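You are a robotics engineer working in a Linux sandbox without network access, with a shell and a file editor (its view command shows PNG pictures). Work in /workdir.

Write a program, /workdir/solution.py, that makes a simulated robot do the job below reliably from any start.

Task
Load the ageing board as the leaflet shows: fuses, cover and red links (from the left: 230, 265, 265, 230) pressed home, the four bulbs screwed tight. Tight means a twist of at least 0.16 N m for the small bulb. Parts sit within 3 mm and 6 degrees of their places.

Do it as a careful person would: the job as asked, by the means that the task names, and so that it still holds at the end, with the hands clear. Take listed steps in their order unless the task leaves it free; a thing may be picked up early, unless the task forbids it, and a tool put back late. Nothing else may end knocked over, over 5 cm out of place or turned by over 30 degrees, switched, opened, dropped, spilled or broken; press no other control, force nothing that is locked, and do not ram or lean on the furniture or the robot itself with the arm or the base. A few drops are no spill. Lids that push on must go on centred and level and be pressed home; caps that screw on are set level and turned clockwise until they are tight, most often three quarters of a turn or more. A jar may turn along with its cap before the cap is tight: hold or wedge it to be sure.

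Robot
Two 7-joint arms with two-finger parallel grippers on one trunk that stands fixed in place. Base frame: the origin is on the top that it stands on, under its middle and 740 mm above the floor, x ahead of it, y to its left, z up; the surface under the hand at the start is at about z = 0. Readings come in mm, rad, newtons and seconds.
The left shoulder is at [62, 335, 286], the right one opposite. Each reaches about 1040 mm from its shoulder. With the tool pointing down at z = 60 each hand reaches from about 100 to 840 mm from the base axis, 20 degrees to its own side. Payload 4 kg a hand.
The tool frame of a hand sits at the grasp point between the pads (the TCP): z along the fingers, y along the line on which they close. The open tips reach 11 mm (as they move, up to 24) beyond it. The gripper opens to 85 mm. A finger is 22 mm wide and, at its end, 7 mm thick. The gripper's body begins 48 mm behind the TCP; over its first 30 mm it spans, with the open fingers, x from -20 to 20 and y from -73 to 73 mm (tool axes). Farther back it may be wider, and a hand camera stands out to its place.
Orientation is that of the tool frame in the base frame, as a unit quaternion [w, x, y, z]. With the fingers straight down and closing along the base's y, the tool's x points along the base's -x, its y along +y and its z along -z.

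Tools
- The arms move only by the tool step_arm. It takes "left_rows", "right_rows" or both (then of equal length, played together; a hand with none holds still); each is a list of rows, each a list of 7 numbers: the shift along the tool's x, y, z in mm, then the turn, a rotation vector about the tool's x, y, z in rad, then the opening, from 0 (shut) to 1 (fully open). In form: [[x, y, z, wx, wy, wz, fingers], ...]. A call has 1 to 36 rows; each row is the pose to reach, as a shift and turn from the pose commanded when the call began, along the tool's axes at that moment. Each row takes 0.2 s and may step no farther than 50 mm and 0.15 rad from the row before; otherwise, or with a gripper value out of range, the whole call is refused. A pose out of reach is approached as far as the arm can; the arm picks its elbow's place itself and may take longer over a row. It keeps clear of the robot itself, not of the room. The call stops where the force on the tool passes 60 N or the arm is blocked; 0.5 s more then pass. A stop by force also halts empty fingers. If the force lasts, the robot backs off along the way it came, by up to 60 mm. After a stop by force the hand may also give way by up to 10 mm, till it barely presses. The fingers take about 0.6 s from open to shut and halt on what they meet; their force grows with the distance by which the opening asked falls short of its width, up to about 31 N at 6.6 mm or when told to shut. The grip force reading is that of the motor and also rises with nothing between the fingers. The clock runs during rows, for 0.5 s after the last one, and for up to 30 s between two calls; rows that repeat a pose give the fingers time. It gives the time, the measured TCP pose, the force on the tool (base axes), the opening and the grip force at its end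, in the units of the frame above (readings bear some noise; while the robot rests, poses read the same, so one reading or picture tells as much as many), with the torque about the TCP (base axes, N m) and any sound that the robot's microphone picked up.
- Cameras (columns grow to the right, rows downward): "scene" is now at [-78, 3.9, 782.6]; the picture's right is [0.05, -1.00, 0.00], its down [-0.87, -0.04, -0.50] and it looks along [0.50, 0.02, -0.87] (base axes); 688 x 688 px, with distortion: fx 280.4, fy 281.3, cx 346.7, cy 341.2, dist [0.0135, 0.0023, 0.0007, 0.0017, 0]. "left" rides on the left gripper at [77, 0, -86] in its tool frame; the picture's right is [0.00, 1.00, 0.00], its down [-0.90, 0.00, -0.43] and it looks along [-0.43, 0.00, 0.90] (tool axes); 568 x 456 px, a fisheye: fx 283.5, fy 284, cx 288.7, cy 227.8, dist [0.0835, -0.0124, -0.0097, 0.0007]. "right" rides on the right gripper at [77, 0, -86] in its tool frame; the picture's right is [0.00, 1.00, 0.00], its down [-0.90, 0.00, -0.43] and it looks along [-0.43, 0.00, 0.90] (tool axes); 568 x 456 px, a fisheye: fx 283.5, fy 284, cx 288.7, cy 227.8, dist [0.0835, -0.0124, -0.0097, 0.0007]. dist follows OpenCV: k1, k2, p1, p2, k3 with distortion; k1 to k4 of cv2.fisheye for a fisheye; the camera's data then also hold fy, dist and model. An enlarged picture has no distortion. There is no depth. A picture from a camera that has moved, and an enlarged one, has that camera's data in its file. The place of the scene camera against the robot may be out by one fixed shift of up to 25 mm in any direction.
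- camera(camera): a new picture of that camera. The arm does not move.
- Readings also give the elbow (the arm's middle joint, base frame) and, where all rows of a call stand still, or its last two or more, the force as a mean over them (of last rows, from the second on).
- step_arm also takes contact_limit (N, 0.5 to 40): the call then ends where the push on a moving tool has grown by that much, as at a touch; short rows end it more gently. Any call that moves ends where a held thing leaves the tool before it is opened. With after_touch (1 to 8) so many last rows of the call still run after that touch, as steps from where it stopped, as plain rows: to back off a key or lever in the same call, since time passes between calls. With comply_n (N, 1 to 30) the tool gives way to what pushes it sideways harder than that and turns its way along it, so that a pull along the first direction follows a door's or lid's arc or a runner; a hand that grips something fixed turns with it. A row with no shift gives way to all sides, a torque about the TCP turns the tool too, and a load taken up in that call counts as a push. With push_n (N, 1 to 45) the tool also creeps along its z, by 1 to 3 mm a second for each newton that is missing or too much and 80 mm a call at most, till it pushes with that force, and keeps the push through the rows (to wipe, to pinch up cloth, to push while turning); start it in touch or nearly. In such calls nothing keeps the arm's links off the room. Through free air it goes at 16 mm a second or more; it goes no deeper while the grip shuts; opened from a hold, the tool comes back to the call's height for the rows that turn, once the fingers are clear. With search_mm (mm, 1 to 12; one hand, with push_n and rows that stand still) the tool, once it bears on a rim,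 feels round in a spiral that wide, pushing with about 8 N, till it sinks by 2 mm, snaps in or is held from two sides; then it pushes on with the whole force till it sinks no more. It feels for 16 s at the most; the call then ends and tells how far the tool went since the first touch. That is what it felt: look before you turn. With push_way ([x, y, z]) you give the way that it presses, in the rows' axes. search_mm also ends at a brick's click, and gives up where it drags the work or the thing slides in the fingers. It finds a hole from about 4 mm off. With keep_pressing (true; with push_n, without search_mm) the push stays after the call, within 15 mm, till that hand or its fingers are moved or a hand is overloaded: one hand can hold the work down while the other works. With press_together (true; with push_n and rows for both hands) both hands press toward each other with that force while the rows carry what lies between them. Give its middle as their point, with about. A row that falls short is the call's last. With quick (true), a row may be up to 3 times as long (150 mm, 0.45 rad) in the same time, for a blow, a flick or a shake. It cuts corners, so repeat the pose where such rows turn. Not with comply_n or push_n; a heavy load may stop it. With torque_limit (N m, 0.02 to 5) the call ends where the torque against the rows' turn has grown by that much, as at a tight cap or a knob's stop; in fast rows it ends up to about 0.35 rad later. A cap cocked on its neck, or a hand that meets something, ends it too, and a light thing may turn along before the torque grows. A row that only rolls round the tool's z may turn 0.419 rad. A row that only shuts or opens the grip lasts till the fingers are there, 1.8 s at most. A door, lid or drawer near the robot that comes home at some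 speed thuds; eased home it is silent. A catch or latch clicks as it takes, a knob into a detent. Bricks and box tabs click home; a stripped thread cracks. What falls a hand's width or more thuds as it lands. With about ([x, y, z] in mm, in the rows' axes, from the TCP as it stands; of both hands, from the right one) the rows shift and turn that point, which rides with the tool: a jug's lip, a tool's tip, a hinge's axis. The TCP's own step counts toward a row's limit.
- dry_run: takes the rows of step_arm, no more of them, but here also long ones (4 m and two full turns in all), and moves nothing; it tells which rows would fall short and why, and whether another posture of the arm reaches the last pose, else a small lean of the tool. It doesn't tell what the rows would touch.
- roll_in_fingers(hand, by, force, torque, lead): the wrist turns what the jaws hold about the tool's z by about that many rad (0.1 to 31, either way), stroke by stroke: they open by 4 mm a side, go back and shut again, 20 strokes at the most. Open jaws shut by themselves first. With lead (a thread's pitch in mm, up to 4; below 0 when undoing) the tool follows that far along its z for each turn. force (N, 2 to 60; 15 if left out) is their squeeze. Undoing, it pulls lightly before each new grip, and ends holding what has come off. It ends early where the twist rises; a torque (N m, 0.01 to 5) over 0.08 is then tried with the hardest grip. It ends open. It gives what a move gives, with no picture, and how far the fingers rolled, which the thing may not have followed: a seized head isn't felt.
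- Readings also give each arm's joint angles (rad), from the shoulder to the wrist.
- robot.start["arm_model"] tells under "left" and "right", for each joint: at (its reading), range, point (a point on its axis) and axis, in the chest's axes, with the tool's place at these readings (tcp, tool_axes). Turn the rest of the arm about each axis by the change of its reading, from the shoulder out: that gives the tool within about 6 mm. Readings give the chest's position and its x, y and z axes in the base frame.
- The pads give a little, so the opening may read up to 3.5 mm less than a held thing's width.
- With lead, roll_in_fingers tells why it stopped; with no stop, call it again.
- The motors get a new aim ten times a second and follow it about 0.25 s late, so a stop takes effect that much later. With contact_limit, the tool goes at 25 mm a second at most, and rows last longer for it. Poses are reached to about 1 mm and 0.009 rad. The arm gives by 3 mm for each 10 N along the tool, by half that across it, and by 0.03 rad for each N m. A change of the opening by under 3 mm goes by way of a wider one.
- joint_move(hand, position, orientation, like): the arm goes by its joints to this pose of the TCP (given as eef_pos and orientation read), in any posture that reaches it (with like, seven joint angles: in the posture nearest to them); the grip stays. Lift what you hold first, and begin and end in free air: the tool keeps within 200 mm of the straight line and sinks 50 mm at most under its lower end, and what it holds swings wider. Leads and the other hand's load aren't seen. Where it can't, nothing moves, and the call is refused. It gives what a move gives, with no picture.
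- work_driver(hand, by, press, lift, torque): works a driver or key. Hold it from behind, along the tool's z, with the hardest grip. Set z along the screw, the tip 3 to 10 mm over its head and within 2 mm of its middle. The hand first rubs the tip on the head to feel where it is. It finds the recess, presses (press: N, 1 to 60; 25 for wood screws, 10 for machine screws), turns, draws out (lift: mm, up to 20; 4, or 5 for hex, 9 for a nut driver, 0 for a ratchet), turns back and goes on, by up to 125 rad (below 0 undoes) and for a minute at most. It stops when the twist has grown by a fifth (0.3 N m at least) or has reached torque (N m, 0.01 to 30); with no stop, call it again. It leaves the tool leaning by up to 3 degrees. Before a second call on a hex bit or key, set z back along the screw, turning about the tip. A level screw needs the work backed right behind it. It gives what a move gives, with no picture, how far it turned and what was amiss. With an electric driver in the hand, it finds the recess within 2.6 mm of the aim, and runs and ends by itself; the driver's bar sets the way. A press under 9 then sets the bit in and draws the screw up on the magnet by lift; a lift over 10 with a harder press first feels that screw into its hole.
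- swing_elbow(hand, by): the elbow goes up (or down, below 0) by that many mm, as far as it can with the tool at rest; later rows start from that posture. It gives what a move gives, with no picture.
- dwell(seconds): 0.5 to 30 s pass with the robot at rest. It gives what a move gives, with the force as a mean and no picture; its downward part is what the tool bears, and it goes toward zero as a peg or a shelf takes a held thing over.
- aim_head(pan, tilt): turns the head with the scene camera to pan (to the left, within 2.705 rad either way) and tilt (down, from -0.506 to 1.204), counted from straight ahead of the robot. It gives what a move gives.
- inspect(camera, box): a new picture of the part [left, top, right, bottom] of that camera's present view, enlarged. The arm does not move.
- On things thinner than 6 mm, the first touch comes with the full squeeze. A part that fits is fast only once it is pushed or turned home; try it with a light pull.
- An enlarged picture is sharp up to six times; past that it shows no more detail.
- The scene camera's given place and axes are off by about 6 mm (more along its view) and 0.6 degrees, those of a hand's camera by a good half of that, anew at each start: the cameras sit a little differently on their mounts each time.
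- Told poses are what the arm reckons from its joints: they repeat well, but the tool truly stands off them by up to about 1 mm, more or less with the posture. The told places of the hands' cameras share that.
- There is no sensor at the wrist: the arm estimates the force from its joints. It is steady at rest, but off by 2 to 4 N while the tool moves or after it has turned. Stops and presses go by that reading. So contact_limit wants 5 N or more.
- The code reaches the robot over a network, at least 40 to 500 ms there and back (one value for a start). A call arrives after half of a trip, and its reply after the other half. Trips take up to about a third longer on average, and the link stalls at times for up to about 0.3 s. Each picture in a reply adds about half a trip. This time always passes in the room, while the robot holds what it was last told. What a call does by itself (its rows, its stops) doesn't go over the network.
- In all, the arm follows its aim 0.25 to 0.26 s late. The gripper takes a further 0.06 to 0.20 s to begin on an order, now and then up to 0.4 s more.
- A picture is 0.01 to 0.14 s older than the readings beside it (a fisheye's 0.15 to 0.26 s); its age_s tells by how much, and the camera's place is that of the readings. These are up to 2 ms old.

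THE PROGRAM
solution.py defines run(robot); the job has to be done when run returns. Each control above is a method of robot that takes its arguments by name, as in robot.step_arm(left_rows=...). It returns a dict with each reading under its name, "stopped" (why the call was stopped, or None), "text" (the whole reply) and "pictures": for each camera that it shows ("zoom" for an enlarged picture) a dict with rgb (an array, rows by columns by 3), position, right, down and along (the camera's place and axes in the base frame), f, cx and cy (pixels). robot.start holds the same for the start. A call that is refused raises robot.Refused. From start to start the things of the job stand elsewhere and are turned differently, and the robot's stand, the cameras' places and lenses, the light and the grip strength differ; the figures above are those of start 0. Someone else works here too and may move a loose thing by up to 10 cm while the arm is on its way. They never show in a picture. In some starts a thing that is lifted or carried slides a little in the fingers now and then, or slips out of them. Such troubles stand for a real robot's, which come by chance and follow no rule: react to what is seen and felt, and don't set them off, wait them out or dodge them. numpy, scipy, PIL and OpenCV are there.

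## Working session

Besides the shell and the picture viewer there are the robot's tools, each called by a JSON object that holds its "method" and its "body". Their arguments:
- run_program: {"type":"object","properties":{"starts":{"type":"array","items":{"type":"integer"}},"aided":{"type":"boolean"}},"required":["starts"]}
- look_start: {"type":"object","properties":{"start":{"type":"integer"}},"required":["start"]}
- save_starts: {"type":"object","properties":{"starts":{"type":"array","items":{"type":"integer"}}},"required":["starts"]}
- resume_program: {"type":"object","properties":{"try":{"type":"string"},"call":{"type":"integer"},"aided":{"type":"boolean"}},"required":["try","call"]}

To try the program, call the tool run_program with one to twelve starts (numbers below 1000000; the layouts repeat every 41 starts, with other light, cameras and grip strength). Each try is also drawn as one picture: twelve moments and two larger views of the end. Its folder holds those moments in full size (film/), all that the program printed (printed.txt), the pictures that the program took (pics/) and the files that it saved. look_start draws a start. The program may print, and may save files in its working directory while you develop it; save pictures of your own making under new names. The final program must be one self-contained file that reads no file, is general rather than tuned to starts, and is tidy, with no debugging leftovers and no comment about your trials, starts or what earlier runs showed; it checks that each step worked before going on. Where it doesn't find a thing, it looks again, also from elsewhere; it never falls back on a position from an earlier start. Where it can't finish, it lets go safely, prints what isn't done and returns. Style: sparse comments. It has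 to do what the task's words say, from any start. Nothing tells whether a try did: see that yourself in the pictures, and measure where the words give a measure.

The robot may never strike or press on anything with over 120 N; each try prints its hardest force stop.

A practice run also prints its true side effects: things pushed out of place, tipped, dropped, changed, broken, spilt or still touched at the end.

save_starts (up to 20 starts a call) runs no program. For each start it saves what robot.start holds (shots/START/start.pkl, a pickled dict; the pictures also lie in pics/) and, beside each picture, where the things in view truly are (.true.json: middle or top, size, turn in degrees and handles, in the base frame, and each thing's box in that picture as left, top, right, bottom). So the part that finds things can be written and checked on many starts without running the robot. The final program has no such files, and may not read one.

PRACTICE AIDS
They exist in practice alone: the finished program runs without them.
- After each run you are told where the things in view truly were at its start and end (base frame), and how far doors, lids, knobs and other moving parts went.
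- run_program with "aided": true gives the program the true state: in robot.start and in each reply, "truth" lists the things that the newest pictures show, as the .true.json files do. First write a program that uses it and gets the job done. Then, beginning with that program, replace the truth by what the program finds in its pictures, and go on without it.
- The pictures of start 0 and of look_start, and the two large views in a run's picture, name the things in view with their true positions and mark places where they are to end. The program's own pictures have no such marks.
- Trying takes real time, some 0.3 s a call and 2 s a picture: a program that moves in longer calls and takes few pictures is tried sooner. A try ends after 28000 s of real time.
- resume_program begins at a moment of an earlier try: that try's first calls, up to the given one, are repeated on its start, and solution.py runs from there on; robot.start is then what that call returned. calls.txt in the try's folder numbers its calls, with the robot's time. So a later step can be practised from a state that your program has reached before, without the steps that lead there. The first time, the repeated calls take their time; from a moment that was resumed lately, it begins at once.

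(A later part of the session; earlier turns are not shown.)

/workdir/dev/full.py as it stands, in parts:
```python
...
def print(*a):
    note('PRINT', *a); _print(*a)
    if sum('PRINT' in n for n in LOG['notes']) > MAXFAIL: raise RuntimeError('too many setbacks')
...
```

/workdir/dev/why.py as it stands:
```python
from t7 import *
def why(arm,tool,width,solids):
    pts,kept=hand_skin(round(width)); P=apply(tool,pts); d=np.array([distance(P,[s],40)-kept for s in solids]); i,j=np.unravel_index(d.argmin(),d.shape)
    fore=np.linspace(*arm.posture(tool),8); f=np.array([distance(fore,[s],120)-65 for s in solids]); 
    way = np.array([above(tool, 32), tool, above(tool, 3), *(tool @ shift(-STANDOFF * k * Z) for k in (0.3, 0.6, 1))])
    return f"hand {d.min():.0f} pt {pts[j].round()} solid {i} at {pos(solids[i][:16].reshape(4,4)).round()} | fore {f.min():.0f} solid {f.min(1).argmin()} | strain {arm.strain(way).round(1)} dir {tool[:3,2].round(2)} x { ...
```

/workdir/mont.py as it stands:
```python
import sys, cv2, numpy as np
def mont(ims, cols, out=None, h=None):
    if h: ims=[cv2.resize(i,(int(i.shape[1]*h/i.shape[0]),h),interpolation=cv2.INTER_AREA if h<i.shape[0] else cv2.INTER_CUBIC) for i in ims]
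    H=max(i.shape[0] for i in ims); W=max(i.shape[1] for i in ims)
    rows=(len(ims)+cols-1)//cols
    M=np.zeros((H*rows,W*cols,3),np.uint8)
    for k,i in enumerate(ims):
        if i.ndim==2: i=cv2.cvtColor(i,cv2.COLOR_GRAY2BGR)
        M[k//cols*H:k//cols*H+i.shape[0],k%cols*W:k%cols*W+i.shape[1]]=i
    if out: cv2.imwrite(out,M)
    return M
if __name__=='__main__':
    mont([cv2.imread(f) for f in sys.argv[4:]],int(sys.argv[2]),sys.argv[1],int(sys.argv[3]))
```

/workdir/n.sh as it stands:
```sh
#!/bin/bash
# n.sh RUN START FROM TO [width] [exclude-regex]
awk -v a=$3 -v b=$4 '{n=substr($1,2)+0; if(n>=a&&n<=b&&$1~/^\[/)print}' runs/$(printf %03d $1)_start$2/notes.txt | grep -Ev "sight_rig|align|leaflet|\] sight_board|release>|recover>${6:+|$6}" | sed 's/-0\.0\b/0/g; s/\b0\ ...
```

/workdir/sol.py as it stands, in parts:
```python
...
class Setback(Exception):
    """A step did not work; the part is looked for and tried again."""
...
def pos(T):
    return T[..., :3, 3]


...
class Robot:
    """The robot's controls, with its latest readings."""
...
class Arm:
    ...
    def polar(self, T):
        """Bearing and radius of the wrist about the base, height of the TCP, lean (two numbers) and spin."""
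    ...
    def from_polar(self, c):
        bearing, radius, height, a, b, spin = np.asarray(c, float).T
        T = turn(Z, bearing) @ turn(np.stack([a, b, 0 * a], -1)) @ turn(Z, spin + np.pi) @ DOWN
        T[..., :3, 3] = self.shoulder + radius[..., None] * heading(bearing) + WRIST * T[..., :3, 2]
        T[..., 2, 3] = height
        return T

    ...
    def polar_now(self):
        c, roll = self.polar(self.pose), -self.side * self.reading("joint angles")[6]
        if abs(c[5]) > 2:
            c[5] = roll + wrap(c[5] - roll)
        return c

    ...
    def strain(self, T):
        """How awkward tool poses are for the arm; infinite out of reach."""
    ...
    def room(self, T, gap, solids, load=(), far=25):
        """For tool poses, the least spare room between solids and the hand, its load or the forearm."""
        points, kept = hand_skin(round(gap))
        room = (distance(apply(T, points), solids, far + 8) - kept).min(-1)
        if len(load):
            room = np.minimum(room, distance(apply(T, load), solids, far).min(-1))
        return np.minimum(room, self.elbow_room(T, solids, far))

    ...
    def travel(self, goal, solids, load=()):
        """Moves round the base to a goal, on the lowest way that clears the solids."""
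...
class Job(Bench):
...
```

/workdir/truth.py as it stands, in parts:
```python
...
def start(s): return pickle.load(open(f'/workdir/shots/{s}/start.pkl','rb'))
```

```bash
cd /workdir; python3 show.py 16:3 c 193 194 | cut -c1-250; ./n.sh 16 16 362 380 130 "fit|TRAVEL|PRINT" | head -12; python3 show.py 16:16 c 363 374 | cut -c1-120; cat > dev/t17.py <<'EOF'
from why import *
import pickle
run,s=sys.argv[1].split(':'); L=pickle.load(open(f'../runs/{int(run):03d}_start{s}/out.pkl','rb'))
class Q: start=start(int(s)%41)
b=Job(Robot(Q))
for name,n,goal,solids,load in [L['ways'][int(i)] for i in sys.argv[2:]]:
    for c in L['calls'][:n]: b.robot.readings.update(c['r'])
    a=b.arms[name=='right']; print(name,n,'from',a.polar_now.round(2),'to',a.polar(goal).round(2),a.room(np.array([a.pose,goal]),a.gap,solids,load))
    print(why(a,a.pose,a.gap,solids)[:90])
    def follow(P,**k): print('  would go; min room',a.room(P[::60],a.gap,solids,load).min().round(1),'top z',pos(P)[:,2].max().round(),'strain',a.strain(P[::60]).max().round(1)); raise Setback('ok')
    a.follow=follow
    for h in (0,370,480):
        s0,e=a.polar_now,a.polar(goal); C=np.array([s0,s0,e,e]); C[1:3,2]=np.maximum(C[1:3,2],h); P=a.from_polar(np.linspace(C[:-1],C[1:],25,axis=1).reshape(-1,6)); r=a.room(P,a.gap,solids,load); i=r.argmin(); print('  h',h,i,r[i].round(),why(a,P[i],a.gap,solids)[:90])
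    try: a.travel(goal,solids,load)
    except Setback as e: print(' ',e)
EOF
cd dev; python3 t17.py 16:16 0 3; python3 t17.py 16:31 0 1; cd ..; grep -A1 "fell short" runs/016_start31/notes.txt | head -2
```

```text
193 l 474.1 3 {'contact_limit': 8} [294.9, -29.6, 83.8] q [1.1, 0.6, 0.1, 1.9, -0.1, 0.7, 0.7] ez 637 F [0, 0, -3] g 10.0 {'heard': 'snap'}
194 l 491.5 8 {'push_n': 22, 'search_mm': 3} [295.1, -29.4, 83.1] q [1.0, 0.6, 0.1, 1.9, -0.0, 0.7, 0.6] ez 638 F [-3, 2, 6] g 10.0 {'the left tool went since the first touch': [-0.2, 0.1, -0.3]}
[365 v91] record 
[367 v92] record bulb[85.2 475.1 25.1 -25 -74.5 -31.2] 0.67S
[367 v92] plan_seating left cost 3.4 g0.5 w45 open 61 lean 47,30 to [357. 50. 108.]
[367 v92] pick> bulb[85.2 475.1 25.1 -25 -74.5 -31.2] 0.67
[368 v92] examine> bulb[85.2 475.1 25.1 -25 -74.5 -31.2] 0.67
[372 v94] record bulb[85.7 474.9 26.3 -24.7 -73.1 -31.6] 0.87S
[372 v94] plan_seating left cost 3.3 g0.5 w45 open 61 lean 46,30 to [357. 50. 108.]
[372 v94] pick> bulb[85.7 474.9 26.3 -24.7 -73.1 -31.6] 0.87
[373 v94] plan_seating left cost 0.5 g0.1 w45 open 61 lean 0,0 to [357. 50. 108.]
[373 v94] pick> bulb[331.7 410.7 67 0 0 -148.6] 0.94
[374 v94] examine> bulb[294.2 492.6 64 0 0 -136.9] 0.96
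[375 v94] examine> bulb[294.2 492.6 64 0 0 -136.9] 0.96
363 inspect {'camera': 'right', 'box': [132, 0, 452, 320]}
364 r 923.4 30  [160.1, 416.0, 98.9] q [1.0, 1.1, -0.4, 1.0, -0.5, 0.8, -0.8] ez 464 F [2, 0, 0] g 85.2 {'stops so far':
365 inspect {'camera': 'right', 'box': [141, 63, 445, 367]}
366 r 929.4 5  [132.1, 481.4, 144.5] q [1.1, 1.2, -0.4, 0.6, -0.4, 1.0, -0.7] ez 432 F [0, 0, -2] g 85.2 {'stops so far'
367 inspect {'camera': 'right', 'box': [231, 56, 547, 372]}
368 r 938.6 3  [132.8, 481.3, 170.6] q [1.1, 1.2, -0.4, 0.6, -0.4, 1.0, -0.7] ez 442 F [0, 1, -2] g 85.2 {'stops so far'
369 r 941.9 11  [201.8, 367.6, 75.4] q [1.0, 1.1, -0.5, 1.0, -0.0, 0.9, 0.4] ez 475 F [1, 0, -2] g 85.2 {'stops so far':
370 inspect {'camera': 'right', 'box': [17, 0, 347, 330]}
371 r 946.0 8  [181.3, 379.3, 106.8] q [0.9, 1.1, -0.7, 1.0, 0.2, 0.9, 1.1] ez 474 F [2, -1, -1] g 85.2 {'stops so far':
372 inspect {'camera': 'right', 'box': [132, 0, 454, 322]}
373 r 951.3 3  [181.0, 378.5, 147.9] q [1.0, 1.1, -0.7, 0.9, 0.2, 1.0, 1.0] ez 492 F [2, 0, -4] g 85.2 {'stops so far': 
374 r 953.8 3  [181.7, 378.8, 170.1] q [1.0, 1.0, -0.7, 0.9, 0.2, 1.0, 1.0] ez 500 F [1, 0, -4] g 85.2 {'stops so far': 
right 367 from [  1.24 695.42 144.5    0.7   -0.34  -0.85] to [ -2.1 450.  370.    0.    0.    0. ] [21.3 25. ]
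hand 21 pt [-58.  18. -87.] solid 4 at [ 60. 330. 276.] | fore 55 solid 0 | strain [3.  2.
  h 0 40 -98.0 hand -98 pt [  8. -56.   1.] solid 82 at [ 593. -708.  230.] | fore 55 solid 0 | strain [0
  h 370 34 -76.0 hand -76 pt [ 97. -18. -68.] solid 80 at [815. 169. 750.] | fore 6 solid 80 | strain [inf 
  h 480 34 -76.0 hand -76 pt [ 97. -18. -68.] solid 80 at [815. 169. 750.] | fore 6 solid 80 | strain [inf 
  there is no clear way
right 374 from [  1.2  643.16 170.1    0.48  -0.21   1.15] to [ -2.1 450.  370.    0.    0.    0. ] [-1.78 25.  ]
hand -2 pt [ 20. -72. -46.] solid 4 at [ 60. 330. 276.] | fore 55 solid 0 | strain [1.6 1.
  h 0 38 -88.0 hand -88 pt [ 20.  72. -46.] solid 82 at [ 593. -708.  230.] | fore 55 solid 0 | strain [0
  h 370 38 -49.0 hand -49 pt [-11.  50.  11.] solid 82 at [ 593. -708.  230.] | fore 55 solid 0 | strain [1
  h 480 34 -19.0 hand -19 pt [ 97.  18. -68.] solid 80 at [815. 169. 750.] | fore 39 solid 80 | strain [inf
  there is no clear way
right 27 from [  1.19 663.26 181.5    0.48  -0.2    1.55] to [ -2.1 450.  370.    0.    0.   -0. ] [10.99 25.  ]
hand 11 pt [ 97. -18. -68.] solid 4 at [ 60. 330. 276.] | fore 55 solid 0 | strain [2.4 2.
  h 0 36 -26.0 hand -26 pt [ 20.  72. -62.] solid 83 at [ 678. -775.  265.] | fore 55 solid 0 | strain [0
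  h 370 35 -23.0 hand -23 pt [  0.  64. -23.] solid 83 at [ 678. -775.  265.] | fore 49 solid 80 | strain [
  h 480 33 -18.0 hand -18 pt [ 20.  72. -46.] solid 80 at [815. -24. 750.] | fore 23 solid 80 | strain [inf
  there is no clear way
right 28 from [  1.19 660.48 308.5    0.23  -0.1    1.55] to [ -2.1 450.  370.    0.    0.   -0. ] [25. 25.]
hand 35 pt [-20. -72. -95.] solid 0 at [ 0.  0. 50.] | fore 55 solid 0 | strain [inf inf i
  h 0 34 -22.0 hand -22 pt [-20.  72. -46.] solid 83 at [ 678. -775.  265.] | fore 33 solid 80 | strain [
  h 370 35 -11.0 hand -11 pt [ 20.  72. -46.] solid 83 at [ 678. -775.  265.] | fore 51 solid 80 | strain [
  h 480 34 -4.0 hand -4 pt [  78.   48. -145.] solid 80 at [815. -24. 750.] | fore 33 solid 80 | strain [i
  would go; min room 25.0 top z 420.0 strain inf
  ok
[28 v14] TRAVEL the arm fell short [-167.2, -718.5, 370.0, -89.6, 156.1, 0.0]
[28 v14] PRINT could not look at [381. 392.   9.]: the arm fell short
```

```bash
cd /workdir; ls; wc -l src/*.py; cat src/a_core.py src/f_arm.py
```

```text
build.py
dev
e_tmp.py
ed.py
ev.sh
keep
mont.py
n.sh
pics
rigs.json
runs
shots
show.py
sol.py
solution.py
src
start0
truth.py
v
vv.py
  189 src/a_core.py
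  123 src/b_models.py
   78 src/c_view.py
  207 src/d_fit.py
  243 src/e_parts.py
  279 src/f_arm.py
  206 src/g_bench.py
  146 src/h_plan.py
  339 src/i_job.py
 1810 total
"""Loads the ageing board: fuses, cover, links, bulbs.

Lengths are in mm and poses are 4 x 4 matrices in the base frame. Parts are found by fitting
their outlines in several pictures; grips and paths are chosen against a model of the bench.
"""
import collections
import contextlib
import functools
import itertools
import time

import cv2
import numpy as np
from scipy.spatial.transform import Rotation

X, Y, Z = np.eye(3)
DEG = np.pi / 180


class Setback(Exception):
    """A step did not work; the part is looked for and tried again."""


# ---------------------------------------------------------------- geometry

def norm(v):
    return np.linalg.norm(v, axis=-1)


def unit(v):
    v = np.asarray(v, float)
    return v / np.maximum(norm(v), 1e-9)[..., None]


def dot(a, b):
    return (a * b).sum(-1)


def wrap(angle):
    return (angle + np.pi) % (2 * np.pi) - np.pi


def ramp(x, low, high):
    return np.clip((x - low) / (high - low), 0, 1)


def barred(condition):
    return np.where(condition, np.inf, 0)


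def heading(angle):
    return np.stack([np.cos(angle), np.sin(angle), np.zeros_like(angle)], -1)


def frame(axes, origin=(0, 0, 0)):
    origin = np.asarray(origin, float)
    T = np.zeros(np.broadcast_shapes(axes.shape[:-2], origin.shape[:-1]) + (4, 4))
    T[..., :3, :3], T[..., :3, 3], T[..., 3, 3] = axes, origin, 1
    return T


def shift(by):
    return frame(np.eye(3), by)


def above(T, height):
    return shift(height * Z) @ T


def turn(axis, angle=1.0):
    v = np.asarray(axis, float) * np.asarray(angle, float)[..., None]
    return frame(Rotation.from_rotvec(v.reshape(-1, 3)).as_matrix().reshape(v.shape + (3,)))


def turn_of(T):
    return Rotation.from_matrix(T[..., :3, :3]).as_rotvec()


def swing(a, b):
    """The smallest turn that takes direction a to direction b."""
    return turn(unit(np.cross(a, b) + 1e-8 * X), np.arccos(np.clip(dot(a, b), -1, 1)))


def pos(T):
    return T[..., :3, 3]


def inv(T):
    back = np.swapaxes(T[..., :3, :3], -1, -2)
    return frame(back, -(back @ T[..., :3, 3:])[..., 0])


def rotate(T, vectors):
    return vectors @ np.swapaxes(T[..., :3, :3], -1, -2)


def apply(T, points):
    points = np.asarray(points, float)
    return rotate(T, points) + (pos(T) if points.ndim == 1 else pos(T)[..., None, :])


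def twist(v):
    return shift(v[:3]) @ turn(v[3:])


DOWN = turn(Y, np.pi)


# A solid is a row: its pose, three half sizes and a radius that rounds it about its z.

def solid(T, half, radius=0):
    return np.r_[T.ravel(), half, radius]


def box(x0, x1, y0, y1, z0, z1):
    low, high = np.array([x0, y0, z0]), np.array([x1, y1, z1])
    return solid(shift((low + high) / 2), abs(high - low) / 2)


def post(x, y, radius, z0, z1):
    return solid(shift([x, y, (z0 + z1) / 2]), [0, 0, abs(z1 - z0) / 2], radius)


def rod(a, b, radius):
    return solid(shift((a + b) / 2) @ swing(Z, unit(b - a)), [0, 0, norm(b - a) / 2 + radius], radius)


def placed(T, solids):
    solids = np.array(solids).reshape(-1, 20)
    solids[:, :16] = (T @ solids[:, :16].reshape(-1, 4, 4)).reshape(-1, 16)
    return solids


def distance(points, solids, far=60.0):
    """Signed distance from points to the nearest solid, cut off at far."""
    flat = np.ascontiguousarray(np.reshape(points, (-1, 3)).T, np.float32)
    best = np.full(flat.shape[1], far, np.float32)
    if not best.size:
        return best.reshape(np.shape(points)[:-1])
    low, high = flat.min(1), flat.max(1)
    for row in solids:
        T, half, radius = row[:16].reshape(4, 4), row[16:19], row[19]
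        span = abs(T[:3, :3]) @ (half + [radius, radius, 0]) + far
        if (pos(T) - span > high).any() or (pos(T) + span < low).any():
            continue
        near = np.flatnonzero((abs(flat - np.float32(pos(T))[:, None]) < np.float32(span)[:, None]).all(0))
        q = abs(T[:3, :3].T @ (flat[:, near] - T[:3, 3:])) - half[:, None]
        side = np.hypot(*np.maximum(q[:2], 0)) + np.minimum(q[:2].max(0), 0) - radius
        d = np.hypot(np.maximum(side, 0), np.maximum(q[2], 0)) + np.minimum(np.maximum(side, q[2]), 0)
        best[near] = np.minimum(best[near], d)
    return best.reshape(np.shape(points)[:-1])


def hidden(points, eye, solids, skip=2.5):
    """Which points have a solid between them and the eye."""
    ray = eye - points
    length = norm(ray)
    ray = ray / length[:, None]
    blocked = np.zeros(len(points), bool)
    for row in solids:
        T, half, radius = row[:16].reshape(4, 4), row[16:19], row[19]
        start, way = (points - pos(T)) @ T[:3, :3], ray @ T[:3, :3] + 1e-9
        edge = np.sign(way) * (half + [radius, radius, 0])
        enter, leave = ((-edge - start) / way).max(1), ((edge - start) / way).min(1)
        if radius:
            a, b = dot(way[:, :2], way[:, :2]), dot(way[:, :2], start[:, :2])
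            root = np.sqrt(np.maximum(b * b - a * (dot(start[:, :2], start[:, :2]) - radius ** 2), 0))
            enter, leave = np.maximum(enter, (-b - root) / a), np.minimum(leave, (-b + root) / a)
        blocked |= np.maximum(enter, skip) < np.minimum(leave, length - 30)
    return blocked


def skin(solids, step):
    """Points on the surface of solids, about step apart."""
    points = []
    for row in solids:
        T, half, radius = row[:16].reshape(4, 4), row[16:19], row[19]
        ticks = [np.linspace(-h, h, int(np.ceil(2 * h / step)) + 1) for h in half]
        if radius:
            ring = radius * heading(np.linspace(0, 2 * np.pi, max(12, int(6.3 * radius / step)), endpoint=False))
            own = (ring + ticks[2][:, None, None] * Z).reshape(-1, 3)
            own = np.vstack([own, half[2] * Z, -half[2] * Z])
        else:
            own = np.stack(np.meshgrid(*ticks), -1).reshape(-1, 3)
            own = own[(abs(own) > half - 1e-6).any(1)]
        points.append(apply(T, own))
    return np.vstack(points)


# ---------------------------------------------------------------- arms

UPPER_ARM, FOREARM, WRIST = 420.8, 314.3, 309.5
WIDE = 85.3
GIVE = 0.4  # mm by which the arm yields to a newton


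def cheapest(costs, extra, limit=240, batch=16, patience=np.inf):
    """Index and amount of the lowest costs + extra(indices), with as few calls of extra as may be."""
    order, best, since = np.argsort(costs)[:limit], (None, np.inf), np.inf
    for first in range(0, len(order), batch):
        some = order[first:first + batch]
        some = some[costs[some] < best[1]]
        if not len(some) or first > since + patience:
            break
        totals = costs[some] + extra(some)
        if totals.min() < best[1]:
            best, since = (some[totals.argmin()], totals.min()), first
    return best


def angle_between(A, B):
    return np.arccos(np.clip(((A[..., :3, :3] * B[..., :3, :3]).sum((-1, -2)) - 1) / 2, -1, 1))


@functools.lru_cache(None)
def hand_skin(gap):
    """Points on the hand, and the room that each is to keep."""
    groups = [(skin(pads(gap), 4.5), 0), (skin(knuckles(gap), 9), 1), (skin(HAND, 24), 5)]
    return np.vstack([points for points, _ in groups]), np.concatenate([[room] * len(points) for points, room in groups])


class Robot:
    """The robot's controls, with its latest readings."""

    def __init__(self, robot):
        self.robot, self.start, self.readings = robot, robot.start, dict(robot.start)

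    def call(self, control, **arguments):
        try:
            reply = getattr(self.robot, control)(**arguments)
        except self.robot.Refused as refusal:
            raise Setback(f"{control} was refused: {refusal}")
        self.readings.update(reply)
        return reply

    def picture(self, camera, wide=None, target=None, span=None):
        """A new picture: the whole view, or span mm around a target of the view wide."""
        if target is None:
            return self.call("camera", camera=camera)["pictures"][camera]
        half = int(np.clip(span / 2 / wide.grain(target), 50, 200))
        u, v = np.clip(wide.project(target), half, wide.size - half).astype(int).tolist()
        return self.call("inspect", camera=camera, box=[u - half, v - half, u + half, v + half])["pictures"]["zoom"]


class Arm:
    def __init__(self, robot, name):
        self.robot, self.name, self.side = robot, name, 1 if name == "left" else -1
        joints = robot.start["arm_model"][name]["point"]
        self.shoulder = np.add(robot.start["chest position"], [*joints[0][:2], joints[1][2]])
        self.lens = robot.start["pictures"][name]
        self.mount, self.mount_error = inv(self.pose) @ told_pose(self.lens), np.zeros(6)
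        self.calibrated, self.blue, self.opening, self.balks = False, 1, WIDE, []

    def reading(self, what):
        return self.robot.readings[f"{self.name}_{what}"]

    @property
    def pose(self):
        return frame(Rotation.from_quat(np.roll(self.reading("orientation"), -1)).as_matrix(), self.reading("eef_pos"))

    @property
    def gap(self):
        return self.reading("finger_gap")

    def polar(self, T):
        """Bearing and radius of the wrist about the base, height of the TCP, lean (two numbers) and spin."""
        wrist = pos(T) - WRIST * T[..., :3, 2] - self.shoulder
        bearing = np.arctan2(wrist[..., 1], wrist[..., 0])
        own = turn(Z, -bearing) @ T
        lean = swing(-Z, own[..., :3, 2])
        upright = inv(lean) @ own
        return np.stack([bearing, norm(wrist[..., :2]), pos(T)[..., 2], *turn_of(lean).T[:2],
                         np.arctan2(upright[..., 1, 0], upright[..., 0, 0])], -1)

    def from_polar(self, c):
        bearing, radius, height, a, b, spin = np.asarray(c, float).T
        T = turn(Z, bearing) @ turn(np.stack([a, b, 0 * a], -1)) @ turn(Z, spin + np.pi) @ DOWN
        T[..., :3, 3] = self.shoulder + radius[..., None] * heading(bearing) + WRIST * T[..., :3, 2]
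        T[..., 2, 3] = height
        return T

    @property
    def polar_now(self):
        c, roll = self.polar(self.pose), -self.side * self.reading("joint angles")[6]
        if abs(c[5]) > 2:
            c[5] = roll + wrap(c[5] - roll)
        return c

    def posture(self, T):
        """Elbow and wrist for tool poses, with the elbow high."""
        wrist = pos(T) - WRIST * T[..., :3, 2]
        way, span = unit(wrist - self.shoulder), norm(wrist - self.shoulder)[..., None]
        along = np.clip((UPPER_ARM ** 2 - FOREARM ** 2 + span ** 2) / (2 * span), 0, UPPER_ARM)
        return self.shoulder + along * way + np.sqrt(UPPER_ARM ** 2 - along ** 2) * unit(Z - way * way[..., 2:]), wrist

    def strain(self, T):
        """How awkward tool poses are for the arm; infinite out of reach."""
        elbow, wrist = self.posture(T)
        bearing, _, _, a, b, spin = self.polar(T).T
        span, fore, tool = norm(wrist - self.shoulder), unit(wrist - elbow), T[..., :3, 2]
        bend = np.arccos(np.clip(dot(fore, tool), -1, 1))
        across = np.cross(Z, heading(bearing))
        hinge = np.cross(fore, tool)
        back = dot(hinge, across)
        hinge = hinge + 0.35 * across
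        roll = np.arctan2(dot(hinge, T[..., :3, 0]), -dot(hinge, T[..., :3, 1]))
        roll = np.maximum(abs(spin), abs(roll))
        forward = dot(elbow - self.shoulder, heading(bearing)) / UPPER_ARM
        cost = (3 * ramp(span, 310, 255) + 2 * ramp(span, 640, 715) + 4 * ramp(roll, 1.2, 2.6) ** 2.5 + ramp(bend, 1.5, 1.9)
                + 3 * ramp(back, 0.35, 0.05) + 1.5 * np.hypot(a, b) + 2 * ramp(-self.side * bearing, 1.2, 2) + 3 * ramp(forward, 0.3, 0.03))
        cost = cost + barred((span < 255) | (span > 715) | (forward < 0.03) | (roll > 2.6) | (bend > 1.9) | (back < 0.05) | (abs(bearing) > 2.5))
        return cost + sum(5 * ((norm(pos(T) - pos(balk)) < 50) & (angle_between(T, balk) < 0.25)) for balk in self.balks)

    def effort(self, T):
        change = abs(self.polar(T) - self.polar_now)
        return np.maximum(change[..., 3:].sum(-1), norm(pos(T) - pos(self.pose)) / 330)

    def column(self):
        x, y, z = self.shoulder
        return [post(x, y, 48, 0, z - 70), post(x, y, 72, z - 70, z + 50)]

    def limbs(self, T=None):
        elbow, T = (np.array(self.reading("elbow")), self.pose) if T is None else (self.posture(T)[0], T)
        return [rod(self.shoulder, elbow, 62), rod(elbow, apply(T, -WRIST * Z), 55), *placed(T, HAND),
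                *placed(T @ inv(self.pose), self.fingers())]

    def fingers(self):
        gap = min(self.gap, WIDE)
        return placed(self.pose, pads(gap) + knuckles(gap) + HAND[:1])

    def room(self, T, gap, solids, load=(), far=25):
        """For tool poses, the least spare room between solids and the hand, its load or the forearm."""
        points, kept = hand_skin(round(gap))
        room = (distance(apply(T, points), solids, far + 8) - kept).min(-1)
        if len(load):
            room = np.minimum(room, distance(apply(T, load), solids, far).min(-1))
        return np.minimum(room, self.elbow_room(T, solids, far))

    def elbow_room(self, T, solids, far):
        return distance(np.linspace(*self.posture(T), 8, axis=-2), solids, far + 65).min(-1) - 65

    def rows(self, poses):
        steps = inv(self.pose) @ poses
        return np.c_[pos(steps), turn_of(steps), np.full(len(steps), min(self.opening / WIDE, 1))].tolist()

    def send(self, rows, **options):
        reply = self.robot.call("step_arm", **{f"{self.name}_rows": rows}, **options)
        if "left the tool" in (reply["stopped"] or ""):
            raise Setback("it slipped out of the fingers")
        return reply

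    def follow(self, poses, **options):
        """Moves through close-set poses, with a soft start and end. Gives the last reply."""
        length = np.r_[0, np.cumsum(np.maximum(norm(np.diff(pos(poses), axis=0)) / 44, angle_between(poses[1:], poses[:-1]) / 0.135))]
        count = int(length[-1]) + 3
        pace = np.minimum(1, np.minimum(np.arange(count) + 1, count - np.arange(count)) / 3 + 0.01)
        left = poses[np.minimum(np.searchsorted(length, np.cumsum(pace) / pace.sum() * length[-1]), len(poses) - 1)]
        left[-1] = poses[-1]
        while True:
            count = min(36, (np.maximum.accumulate(angle_between(left, self.pose)) < 2.7).sum())
            reply = self.send(self.rows(left[:count]), **options)
            short = norm(pos(left[count - 1]) - pos(self.pose)) > 10 or angle_between(left[count - 1], self.pose) > 0.06
            if short and not reply["stopped"] and "out of reach" in reply["text"]:
                self.balks.append(poses[-1])
                raise Setback("the arm fell short")
            left = left[count:]
            if reply["stopped"] or not len(left):
                return reply

    def glide(self, goal, **options):
        """Moves in a straight line. Gives why it was stopped, if it was."""
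        step, share = inv(self.pose) @ goal, np.linspace(0, 1, 400)[:, None]
        return self.follow(self.pose @ shift(share * pos(step)) @ turn(share * turn_of(step)), **options)["stopped"]

    def settle(self, goal, exact=None):
        """Corrects the pose till it is close to the goal, and closer still along the direction exact."""
        for _ in range(2 if exact is None else 7):
            off = pos(goal) - pos(self.pose)
            if norm(off) < 0.9 and angle_between(goal, self.pose) < 0.015 and (exact is None or abs(dot(off, exact)) < 0.35):
                return
            self.glide(goal)

    def lower(self, goal, force):
        """Moves gently till it touches. Gives how far from the goal that was."""
        for limit in (force, force + 3):
            if norm(pos(goal) - pos(self.pose)) > 1.5 and not self.glide(goal, contact_limit=limit):
                break
        return norm(pos(goal) - pos(self.pose))

    def travel(self, goal, solids, load=()):
        """Moves round the base to a goal, on the lowest way that clears the solids."""
        if self.twisted:
            self.untwist()
        start, end, ways = self.polar_now, self.polar(goal), []
        heights = 0, 110, 150, 190, 240, 300, 360, 420, 480
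        for height, step, radius, upright in itertools.product(heights, (0, 150, 500), (None, 340, 450), (False, True)):
            corners = np.array([start, start, start, end, end, end])
            corners[1:5, 2] = np.maximum(corners[1:5, 2], np.minimum(height, [step, height, height, step]))
            if radius:
                corners[2:4, 1] = radius
            if upright:
                corners[2:4, 3:5] = 0
            ways.append(corners)

        def poses(corners, count):
            return self.from_polar(np.linspace(corners[:-1], corners[1:], count, axis=1).reshape(-1, 6))

        def crowding(indices):
            way = poses(ways[indices[0]], 60)
            gone = np.r_[0, np.cumsum(norm(np.diff(pos(way), axis=0)) + 120 * angle_between(way[1:], way[:-1]))]
            some = np.unique(gone // 18, return_index=True)[1]
            wanted = np.minimum(20, np.minimum(ends[0] + 0.25 * gone, ends[1] + 0.25 * (gone[-1] - gone)) - 3)
            return np.array([60 * max((wanted[some] - self.room(way[some], self.gap, solids, load)).max(), 0)])

        ends = self.room(np.array([self.pose, goal]), self.gap, solids, load)
        lengths = norm(np.diff(ways, axis=1) * [400, 1, 1, 300, 300, 300]).sum(1)
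        lengths += 60 * np.minimum(self.strain(self.from_polar(np.vstack(ways))), 12).reshape(-1, 6).sum(1)
        if norm((pos(goal) - pos(self.pose))[:2]) > 100:  # stay over things that may have been moved
            lengths += 3 * np.maximum(150 - np.array(ways)[:, 1:5, 2], 0).sum(1)
        index, cost = cheapest(lengths, crowding, batch=1)
        if cost - lengths[index] > 60 * 20:
            self.balks.append(goal)
            raise Setback("there is no clear way")
        stopped = self.follow(poses(ways[index], 1500))["stopped"]
        if stopped:
            self.balks.append(goal)
            raise Setback(stopped)
        if self.sag > 50:
            self.robot.call("swing_elbow", hand=self.name, by=float(self.sag))

    @property
    def sag(self):
        return self.posture(self.pose)[0][2] - self.reading("elbow")[2]

    @property
    def twisted(self):
        joints = self.reading("joint angles")
        return self.sag > 90 or joints[1] < -0.05 or max(abs(joints[2]), abs(joints[4])) > 2 or joints[5] < -0.2

    def untwist(self):
        """Rises and returns by the joints to the posture with a high elbow."""
        with contextlib.suppress(Setback):
            self.glide(above(self.pose, max(370 - pos(self.pose)[2], 0)))
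        bearing = self.side * float(np.clip(self.side * self.polar(self.pose)[0], -0.3, 2))
        rest = self.from_polar([bearing, 400, 400, 0, 0, 0])
        self.robot.call("joint_move", hand=self.name, position=pos(rest).tolist(), like=[-self.side * bearing, 0.3, 0, 1.3, 0, 1.5, 0],
                        orientation=np.roll(Rotation.from_matrix(rest[:3, :3]).as_quat(), 1).tolist())

    def grip(self, opening):
        if opening != self.opening:
            self.opening, bearing = opening, np.clip(self.reading("contact_force")[2] - 3, 0, 30)
            self.send(self.rows(above(self.pose, GIVE * bearing)[None]))

    def press(self, force, **options):
        """Pushes straight down with a force."""
        way = (-self.pose[2, :3]).tolist()
        return self.send(self.rows(self.pose[None]) * 8, push_n=force, push_way=way, **options)

    def camera(self, tool, error=None):
        return tool @ self.mount @ twist(self.mount_error if error is None else error)

    def look(self, target=None, span=None):
        time.sleep(0.5)  # pictures lag behind the readings
        picture = self.robot.picture(self.name, View(self.lens, self.camera(self.pose), []), target, span)
        tool = frame((told_pose(picture) @ inv(self.mount))[:3, :3], pos(self.pose))
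        return View(picture, self.camera(tool), self.fingers(), self.blue, tool)
```

```bash
cd /workdir; cat src/i_job.py
```

```text
# ---------------------------------------------------------------- the job

class Job(Bench):
    def __init__(self, robot):
        super().__init__(robot)
        self.held, self.hold, self.troubles, self.random = None, None, [], np.random.default_rng(0)

    def stages(self, part, rest):
        """Poses on free parts of the mat at which a part may be put down."""
        things = [s for s in self.solids(but=part) if s[11] > 0]
        spots = apply(self.rig, np.mgrid[-270:271:60, -390:421:60, 0:1].reshape(3, -1).T)
        spots = spots[(distance(spots + Z, things) > 50) & (distance(spots + 150 * Z, things, 120) > 95)]
        poses = pairs(shift(spots), turns(Z, range(0, 360, 45))) @ part.kind.rests[rest]
        points = apply(poses, skin(part.kind.solids, 20))
        on_mat = distance(points * [1, 1, 0] - 25 * Z, placed(self.rig, BENCH)).max(1) < -20
        return poses[on_mat & (distance(points, things).min(1) > 25)]

    def openings(self, part, holders=()):
        """The goals at the vacant seats, and at those of some holders that are free."""
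        kind, ways = part.kind, pairs(turns(Z, (0, 180)), part.kind.twins)
        places, costs = self.vacant(kind), [0] * len(self.vacant(kind))
        for holder in holders:
            if distance(apply(self.rig, holder), [s for other in self.loose for s in other.solids]) > 20:
                places.append(holder)
                costs.append(2 + self.plan_seating(part, pose=self.rig @ shift(holder)).cost)
        return Goals(pairs(above(self.rig @ shift(places), kind.brought), ways), np.repeat(costs, len(ways)))

    def either_arm(self, choose, enough):
        """The better of the moves of both arms; the one at work is preferred."""
        first = choose(self.active)
        if first.cost < enough:
            return first
        second = choose(self.other(self.active))
        return second if second.cost < first.cost - 0.7 else first

    def plan_seating(self, part, holders=(), pose=None):
        goals, seen = self.openings(part, holders), part if pose is None else Part(part.kind, pose)
        return self.either_arm(lambda arm: seating_move(arm, seen, goals, self.obstacles(arm, part)), 1.5)

    def plan_staging(self, part):
        kind, goals, choices = part.kind, self.openings(part, part.kind.holders), []
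        for rest in kind.steady:
            stages = self.stages(part, rest)
            if len(stages):
                way = norm(pos(stages) - pos(part.pose))
                costs = np.min([onward_costs(arm, kind, rest, stages, goals, self.obstacles(arm, part)) for arm in self.arms], 0)
                costs += way / 400 + 3 * (way < 60) + 0.5 * self.random.random(len(way))
                best = np.argsort(costs)[:120]
                choices.append(Goals(pairs(stages[best], turns(Z, (0, 180))), np.repeat(costs[best], 2)))
        if not choices:
            return Move(np.inf, *[None] * 5)
        return self.either_arm(lambda arm: staging_move(arm, part, choices, self.obstacles(arm, part), self.random), 4)

    def sight_board(self, view, solids):
        """The rig's pose as a hand sees it from close by."""
        rig, agree = fit(RIG_OUTLINE, self.rig, [view], (3, 2, 1.2, 0.8), (2, 2, 0.3, 0.001, 0.001, 0.01), solids)
        if not agree[0] > 0.4:
            raise Setback("the board is not seen where it was")
        return rig

    def troubled(self, part):
        return sum(norm(pos(part.pose) - place) < 25 for place in self.troubles)

    def approach(self, part, move):
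        """Brings the hand before a part and takes a last look at it. Gives the tool pose to go on to."""
        arm, kind, others = move.arm, part.kind, self.solids(but=part)
        self.take_turn(arm)
        arm.grip(move.opening)
        arm.travel(move.pick @ move.grip.aim @ shift(-STANDOFF * Z), self.solids(arm))
        view = arm.look(pos(part.pose), 130)
        pose, agree = fit(kind.outline, part.pose, [view], (4, 2, 1), (2, 2, 0, 0, 0, 0.05), others)
        if not agree[0] > 0.55 or filling(kind, pose, view, others) < 0.5 or norm(pos(pose) - pos(part.pose)) > 6:
            if self.troubled(part) < 2:
                raise Setback("it is not where it was")
            pose = part.pose
        part.pose = pose @ inv(part.pose) @ move.pick
        return part.pose @ move.grip.aim

    def pick(self, part, move):
        arm, tool = move.arm, self.approach(part, move)
        arm.settle(tool @ shift(-(STANDOFF - 6) * Z))
        arm.balks.append(tool)
        if arm.lower(tool, 15) > 3:
            raise Setback("the fingers met something")
        arm.settle(tool)
        arm.grip(0)
        if not -1.5 < arm.gap - 0.98 * move.grip.width < 2.2 + 0.04 * move.grip.width:
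            arm.grip(max(arm.gap + 4, move.opening))
            raise Setback("the grip is not right")
        self.loose.remove(part)
        self.held, self.hold = part, shift(pos(inv(arm.pose) @ tool) * [1, 0, 1]) @ inv(move.grip.tool)
        if arm.glide(above(arm.pose, 32)):
            raise Setback("it does not come free")
        arm.balks.pop()

    def carry(self, arm, goal):
        load = skin(placed(self.hold, self.held.kind.solids), 7)
        arm.travel(goal @ inv(self.hold), self.solids(arm), load)

    def sight_hold(self, arm):
        """Measures how the part sits in the fingers. Gives the view."""
        kind, guess = self.held.kind, arm.pose @ self.hold
        view = arm.look(pos(guess) - 12 * Z, 190)
        x, drop, pitch = np.mgrid[-4:5, 0:13, -30:31:5].reshape(3, -1)
        places = pos(self.hold) + np.outer(x, X) - np.outer(drop, arm.pose[2, :3] * [1, 0, 1])
        slides = arm.pose @ shift(places) @ turns(Y, pitch) @ frame(self.hold[:3, :3])
        slid = slides[(likeness(kind.outline, slides, [view], 1) - 0.01 * norm(np.c_[2 * x, drop, pitch / 3])).argmax()]
        (pose, agree), (other, rival) = (fit(kind.outline, start, [view], (2.5, 1.5, 0.8), spread, self.solids(), arm.pose) for start, spread in
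                                         ((guess, (1, 1, 0.15, 0.002, 0.004, 0.002)), (slid, (2, 1, 0.4, 0.01, 0.05, 0.01))))
        if rival[0] > agree[0] + 0.2:
            pose, agree = other, rival
        if arm.gap < 5 or not agree[0] > 0.4:
            raise Setback("it is not seen in the fingers")
        self.hold = inv(arm.pose) @ pose
        # The pads centre the part, so what it seems to be off between them is the camera's error.
        error = shift(-pos(self.hold) * Y)
        arm.mount, self.hold = error @ arm.mount, error @ self.hold
        view.pose = arm.camera(view.tool)
        return view

    def release(self, arm):
        width = arm.gap
        arm.grip(min(crowding(arm, above(arm.pose, 3), width, self.solids())[1], width + 12))
        part, self.held = self.held, None
        part.pose, part.sure = arm.pose @ self.hold, False
        self.loose.append(part)
        arm.glide(arm.pose @ shift(-STANDOFF * Z))

    def put_down(self, arm, pose):
        self.carry(arm, above(pose, 30))
        arm.lower(above(pose, -0.5) @ inv(self.hold), 7)
        self.release(arm)

    def set_in(self, arm, seat):
        """Sets the held part into its seat, given in the rig's frame, and lets go. Tells whether it snapped home."""
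        kind = self.held.kind
        for _ in range(3):
            self.carry(arm, above(self.rig @ seat, kind.entry + 12))
            view = self.sight_hold(arm)
            rig = self.sight_board(view, self.solids() + [*placed(arm.pose @ self.hold, kind.solids)])
            tool, snapped = rig @ above(seat, kind.lodge) @ inv(self.hold), False
            arm.settle(above(tool, kind.entry - kind.lodge + 4))
            cramped = arm.room(np.array([above(tool, height) for height in range(1, 5)]), arm.gap, placed(rig, RIG)) < 0
            short = arm.lower(above(tool, 1 + cramped.sum()), 8)
            if kind is Fuse and short < 5:
                arm.settle(above(tool, max(pos(arm.pose)[2] - pos(tool)[2], 0.8)), rotate(rig, Y))
            if kind in (Cover, Link):
                snapped = "snap" in arm.press(22, search_mm=3).get("heard", "")
            short = pos(arm.pose)[2] - pos(tool)[2]
            if short < 6:
                self.release(arm)
                return snapped and short < 1.2 and tool[2, 2] < -0.93
            arm.glide(above(arm.pose, max(kind.entry + 15 - kind.lodge - short, 10)))
        raise Setback("it does not go in")

    def come_to(self, part, seat, tools, width):
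        """Brings a hand near the best of some tool poses at a seat. Gives the arm and the seat's pose
        and the tool's as seen from there."""
        def best(arm):
            costs, others = arm.strain(poses) + 0.3 * arm.effort(poses) + 2 * (arm is not self.active), self.obstacles(arm, part)
            return arm, *cheapest(costs, lambda some: crowding(arm, poses[some[0]], width, others)[0], batch=1)

        poses = self.rig @ seat @ tools
        arm, index, _ = min(map(best, self.arms), key=lambda choice: choice[2])
        if index is None:
            raise Setback("no hand can get at it")
        self.take_turn(arm)
        arm.grip(crowding(arm, poses[index], width, self.solids(but=part))[1])
        arm.travel(above(poses[index], STANDOFF if part.kind is Bulb else 24), self.solids(arm))
        pose = self.sight_board(arm.look(pos(part.pose), 190), self.solids()) @ seat
        return arm, pose, pose @ tools[index]

    def centre(self, fuse, seat):
        """Squares a fuse that lies on its clips between the end stops."""
        tools = pairs(Fuse.twins, neat_grips(Fuse.faces[0], [0], (0, 4, 8), [2.5]).tool)
        arm, _, tool = self.come_to(fuse, above(seat, Fuse.lodge), tools, 38)
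        arm.lower(tool, 10)
        arm.settle(tool, tool[:3, 1])
        arm.grip(33)
        arm.grip(48)
        arm.glide(above(arm.pose, 26))

    def press_home(self, part, seat):
        arm, pose, tool = self.come_to(part, seat, pressing_tools(part.kind), 0)
        arm.settle(above(tool, 14))
        if arm.lower(above(tool, 6), 8) < 5:
            arm.press(26)
        proud = distance(apply(arm.pose, skin(pads(0), 1)), placed(pose, part.kind.solids)).min()
        arm.glide(above(arm.pose, 28))
        if not -3 < proud < 1.3:
            raise Setback("it does not go home")

    def screw(self, bulb, seat):
        tools = pairs(Bulb.twins, neat_grips(Bulb.faces[0], [0], [0], [13]).tool)
        arm, _, tool = self.come_to(bulb, above(seat, Bulb.lodge), tools, 45)
        arm.settle(above(tool, STANDOFF))
        if arm.lower(tool, 15) > 3:
            raise Setback("the fingers met something")
        arm.settle(tool)
        for _ in range(2):
            reply = self.robot.call("roll_in_fingers", hand=arm.name, by=25, force=20, torque=0.45, lead=3.6)
            tight = "torque asked" in (reply["stopped"] or "")
            if tight:
                break
        arm.opening, sunk = arm.gap, pos(tool)[2] - pos(arm.pose)[2]
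        arm.glide(above(arm.pose, 48))
        if not tight or sunk < 5:
            raise Setback("it does not screw in")

    def sits(self, part, seat, view):
        place = self.sight_board(view, self.solids()) @ seat
        pose, agree = fit(part.kind.outline, place, [view], (4, 2, 1), (1, 1, 0.2, 0.005, 0.005, 0.05), self.solids(but=part))
        return agree[0] > 0.55 and norm(pos(pose) - pos(place)) < 2.2 and angle_between(pose, place) < 4 * DEG

    def confirm(self, part, seat):
        """Checks by sight that a part sits in its place."""
        part.pose = self.rig @ seat
        if not (self.sits(part, seat, self.active.look(pos(part.pose), 190)) or self.sits(part, seat, self.inspect(pos(part.pose), 200, 190))):
            raise Setback("it does not sit in its place")
        self.loose.remove(part)
        self.seated.append(part)

    def next_part(self, kind):
        def known():
            return [part for part in self.loose if part.kind is kind]

        def rank(part):
            on_board = distance(pos(part.pose) * [1, 1, 0], placed(self.rig, BOARD)) <= 0
            return self.troubled(part) // 2 - 2 * on_board, part.pose[2, 2] > 0.8, not part.sure, -part.agree

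        for _ in range(8):
            if not known():
                self.survey()
                self.hunt(known, 16)
            if not known():
                break
            part = min(known(), key=rank)
            if part.sure:
                return part
            self.examine(part)
        raise Setback("none is found")

    def seat_under(self, part):
        """The seat in which a part is lodged, if there is one."""
        pose = inv(self.rig) @ part.pose
        square = (part.kind is Bulb or abs(pose[1, 1]) > 0.96) and (part.kind is Fuse or pose[2, 2] > 0.96)
        for seat in self.vacant(part.kind):
            if square and norm((pos(pose) - seat)[:2]) < 7 and pos(pose)[2] - seat[2] < part.kind.lodge + 7:
                return shift(seat)

    def shift_aside(self, part, move):
        self.pick(part, move)
        self.put_down(move.arm, move.place)

    def make_room(self, part):
        """Moves the nearest neighbour away from a part that cannot be gripped."""
        near = [other for other in self.loose if other is not part and distance(pos(part.pose), other.solids, 99) < 70]
        other = min(near, key=lambda other: distance(pos(part.pose), other.solids, 99) + 20 * self.troubled(other), default=None)
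        if other and not other.sure:
            return self.examine(other)
        if other:
            self.troubles.append(pos(other.pose))
            other.sure, move = False, self.plan_staging(other)
            if move.cost < np.inf:
                return self.shift_aside(other, move)
        raise Setback("no hand can get at it")

    def load_one(self, kind):
        part = self.next_part(kind)
        seat, home, askew = self.seat_under(part), False, True
        self.troubles.append(pos(part.pose))
        part.sure = False
        if seat is None or self.troubled(part) % 3 == 0:
            move = self.plan_seating(part)
            if move.cost > 5 and kind.holders:
                move = self.plan_seating(part, kind.holders)
            if move.cost > 7:
                aside = self.plan_staging(part)
                if aside.cost + 2 < move.cost:
                    return self.shift_aside(part, aside)
            if move.cost == np.inf:
                return self.make_room(part)
            way_in = above(inv(self.rig) @ move.place, -kind.brought)
            self.pick(part, move)
            seat, home, askew = shift(pos(way_in)), self.set_in(move.arm, way_in), move.grip.width < 38
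            if any(norm(pos(seat) - holder) < 1 for holder in kind.holders):
                return
        if kind is Fuse and askew:
            with contextlib.suppress(Setback):
                self.centre(part, seat)
        if not home:
            (self.screw if kind is Bulb else self.press_home)(part, seat)
        self.confirm(part, seat)

    def recover(self):
        """Leaves the working hand empty and clear after a setback."""
        arm = self.active
        try:
            arm.glide(above(arm.pose, np.clip(170 - pos(arm.pose)[2], 5, 40)))
            if self.held and arm.gap > 5:
                self.put_down(arm, self.held.pose)
        except Setback:
            with contextlib.suppress(Setback):
                if self.held and arm.gap > 5:
                    arm.lower(above(arm.pose, -pos(arm.pose)[2]), 7)
            with contextlib.suppress(Setback):
                if self.held and arm.gap > 5:
                    self.release(arm)
        if self.held:
            self.held.pose = shift(apply(arm.pose, pos(self.hold)) * [1, 1, 0]) @ self.held.kind.rests[0]
            self.loose, self.held = self.loose + [self.held], None

    def work(self):
        self.orient()
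        self.survey()
        self.hunt(lambda: all(sum(part.kind is kind for part in self.loose) >= len(kind.seats) for kind in KINDS), 6)
        for kind in KINDS:
            for _ in range(8 + 4 * len(kind.seats)):
                try:
                    self.load_one(kind)
                except Setback as why:
                    print(f"{kind.name}: {why}")
                    self.recover()
                if not self.vacant(kind):
                    break
            else:
                return


def run(robot):
    job = Job(Robot(robot))
    try:
        job.work()
        for arm in job.arms:
            job.park(arm)
    except Setback as why:
        print(f"stopped: {why}")
    left = [f"{len(job.vacant(kind))} x {kind.name}" for kind in KINDS if job.vacant(kind)]
    print("not done: " + ", ".join(left) if left else "the board is loaded")
```

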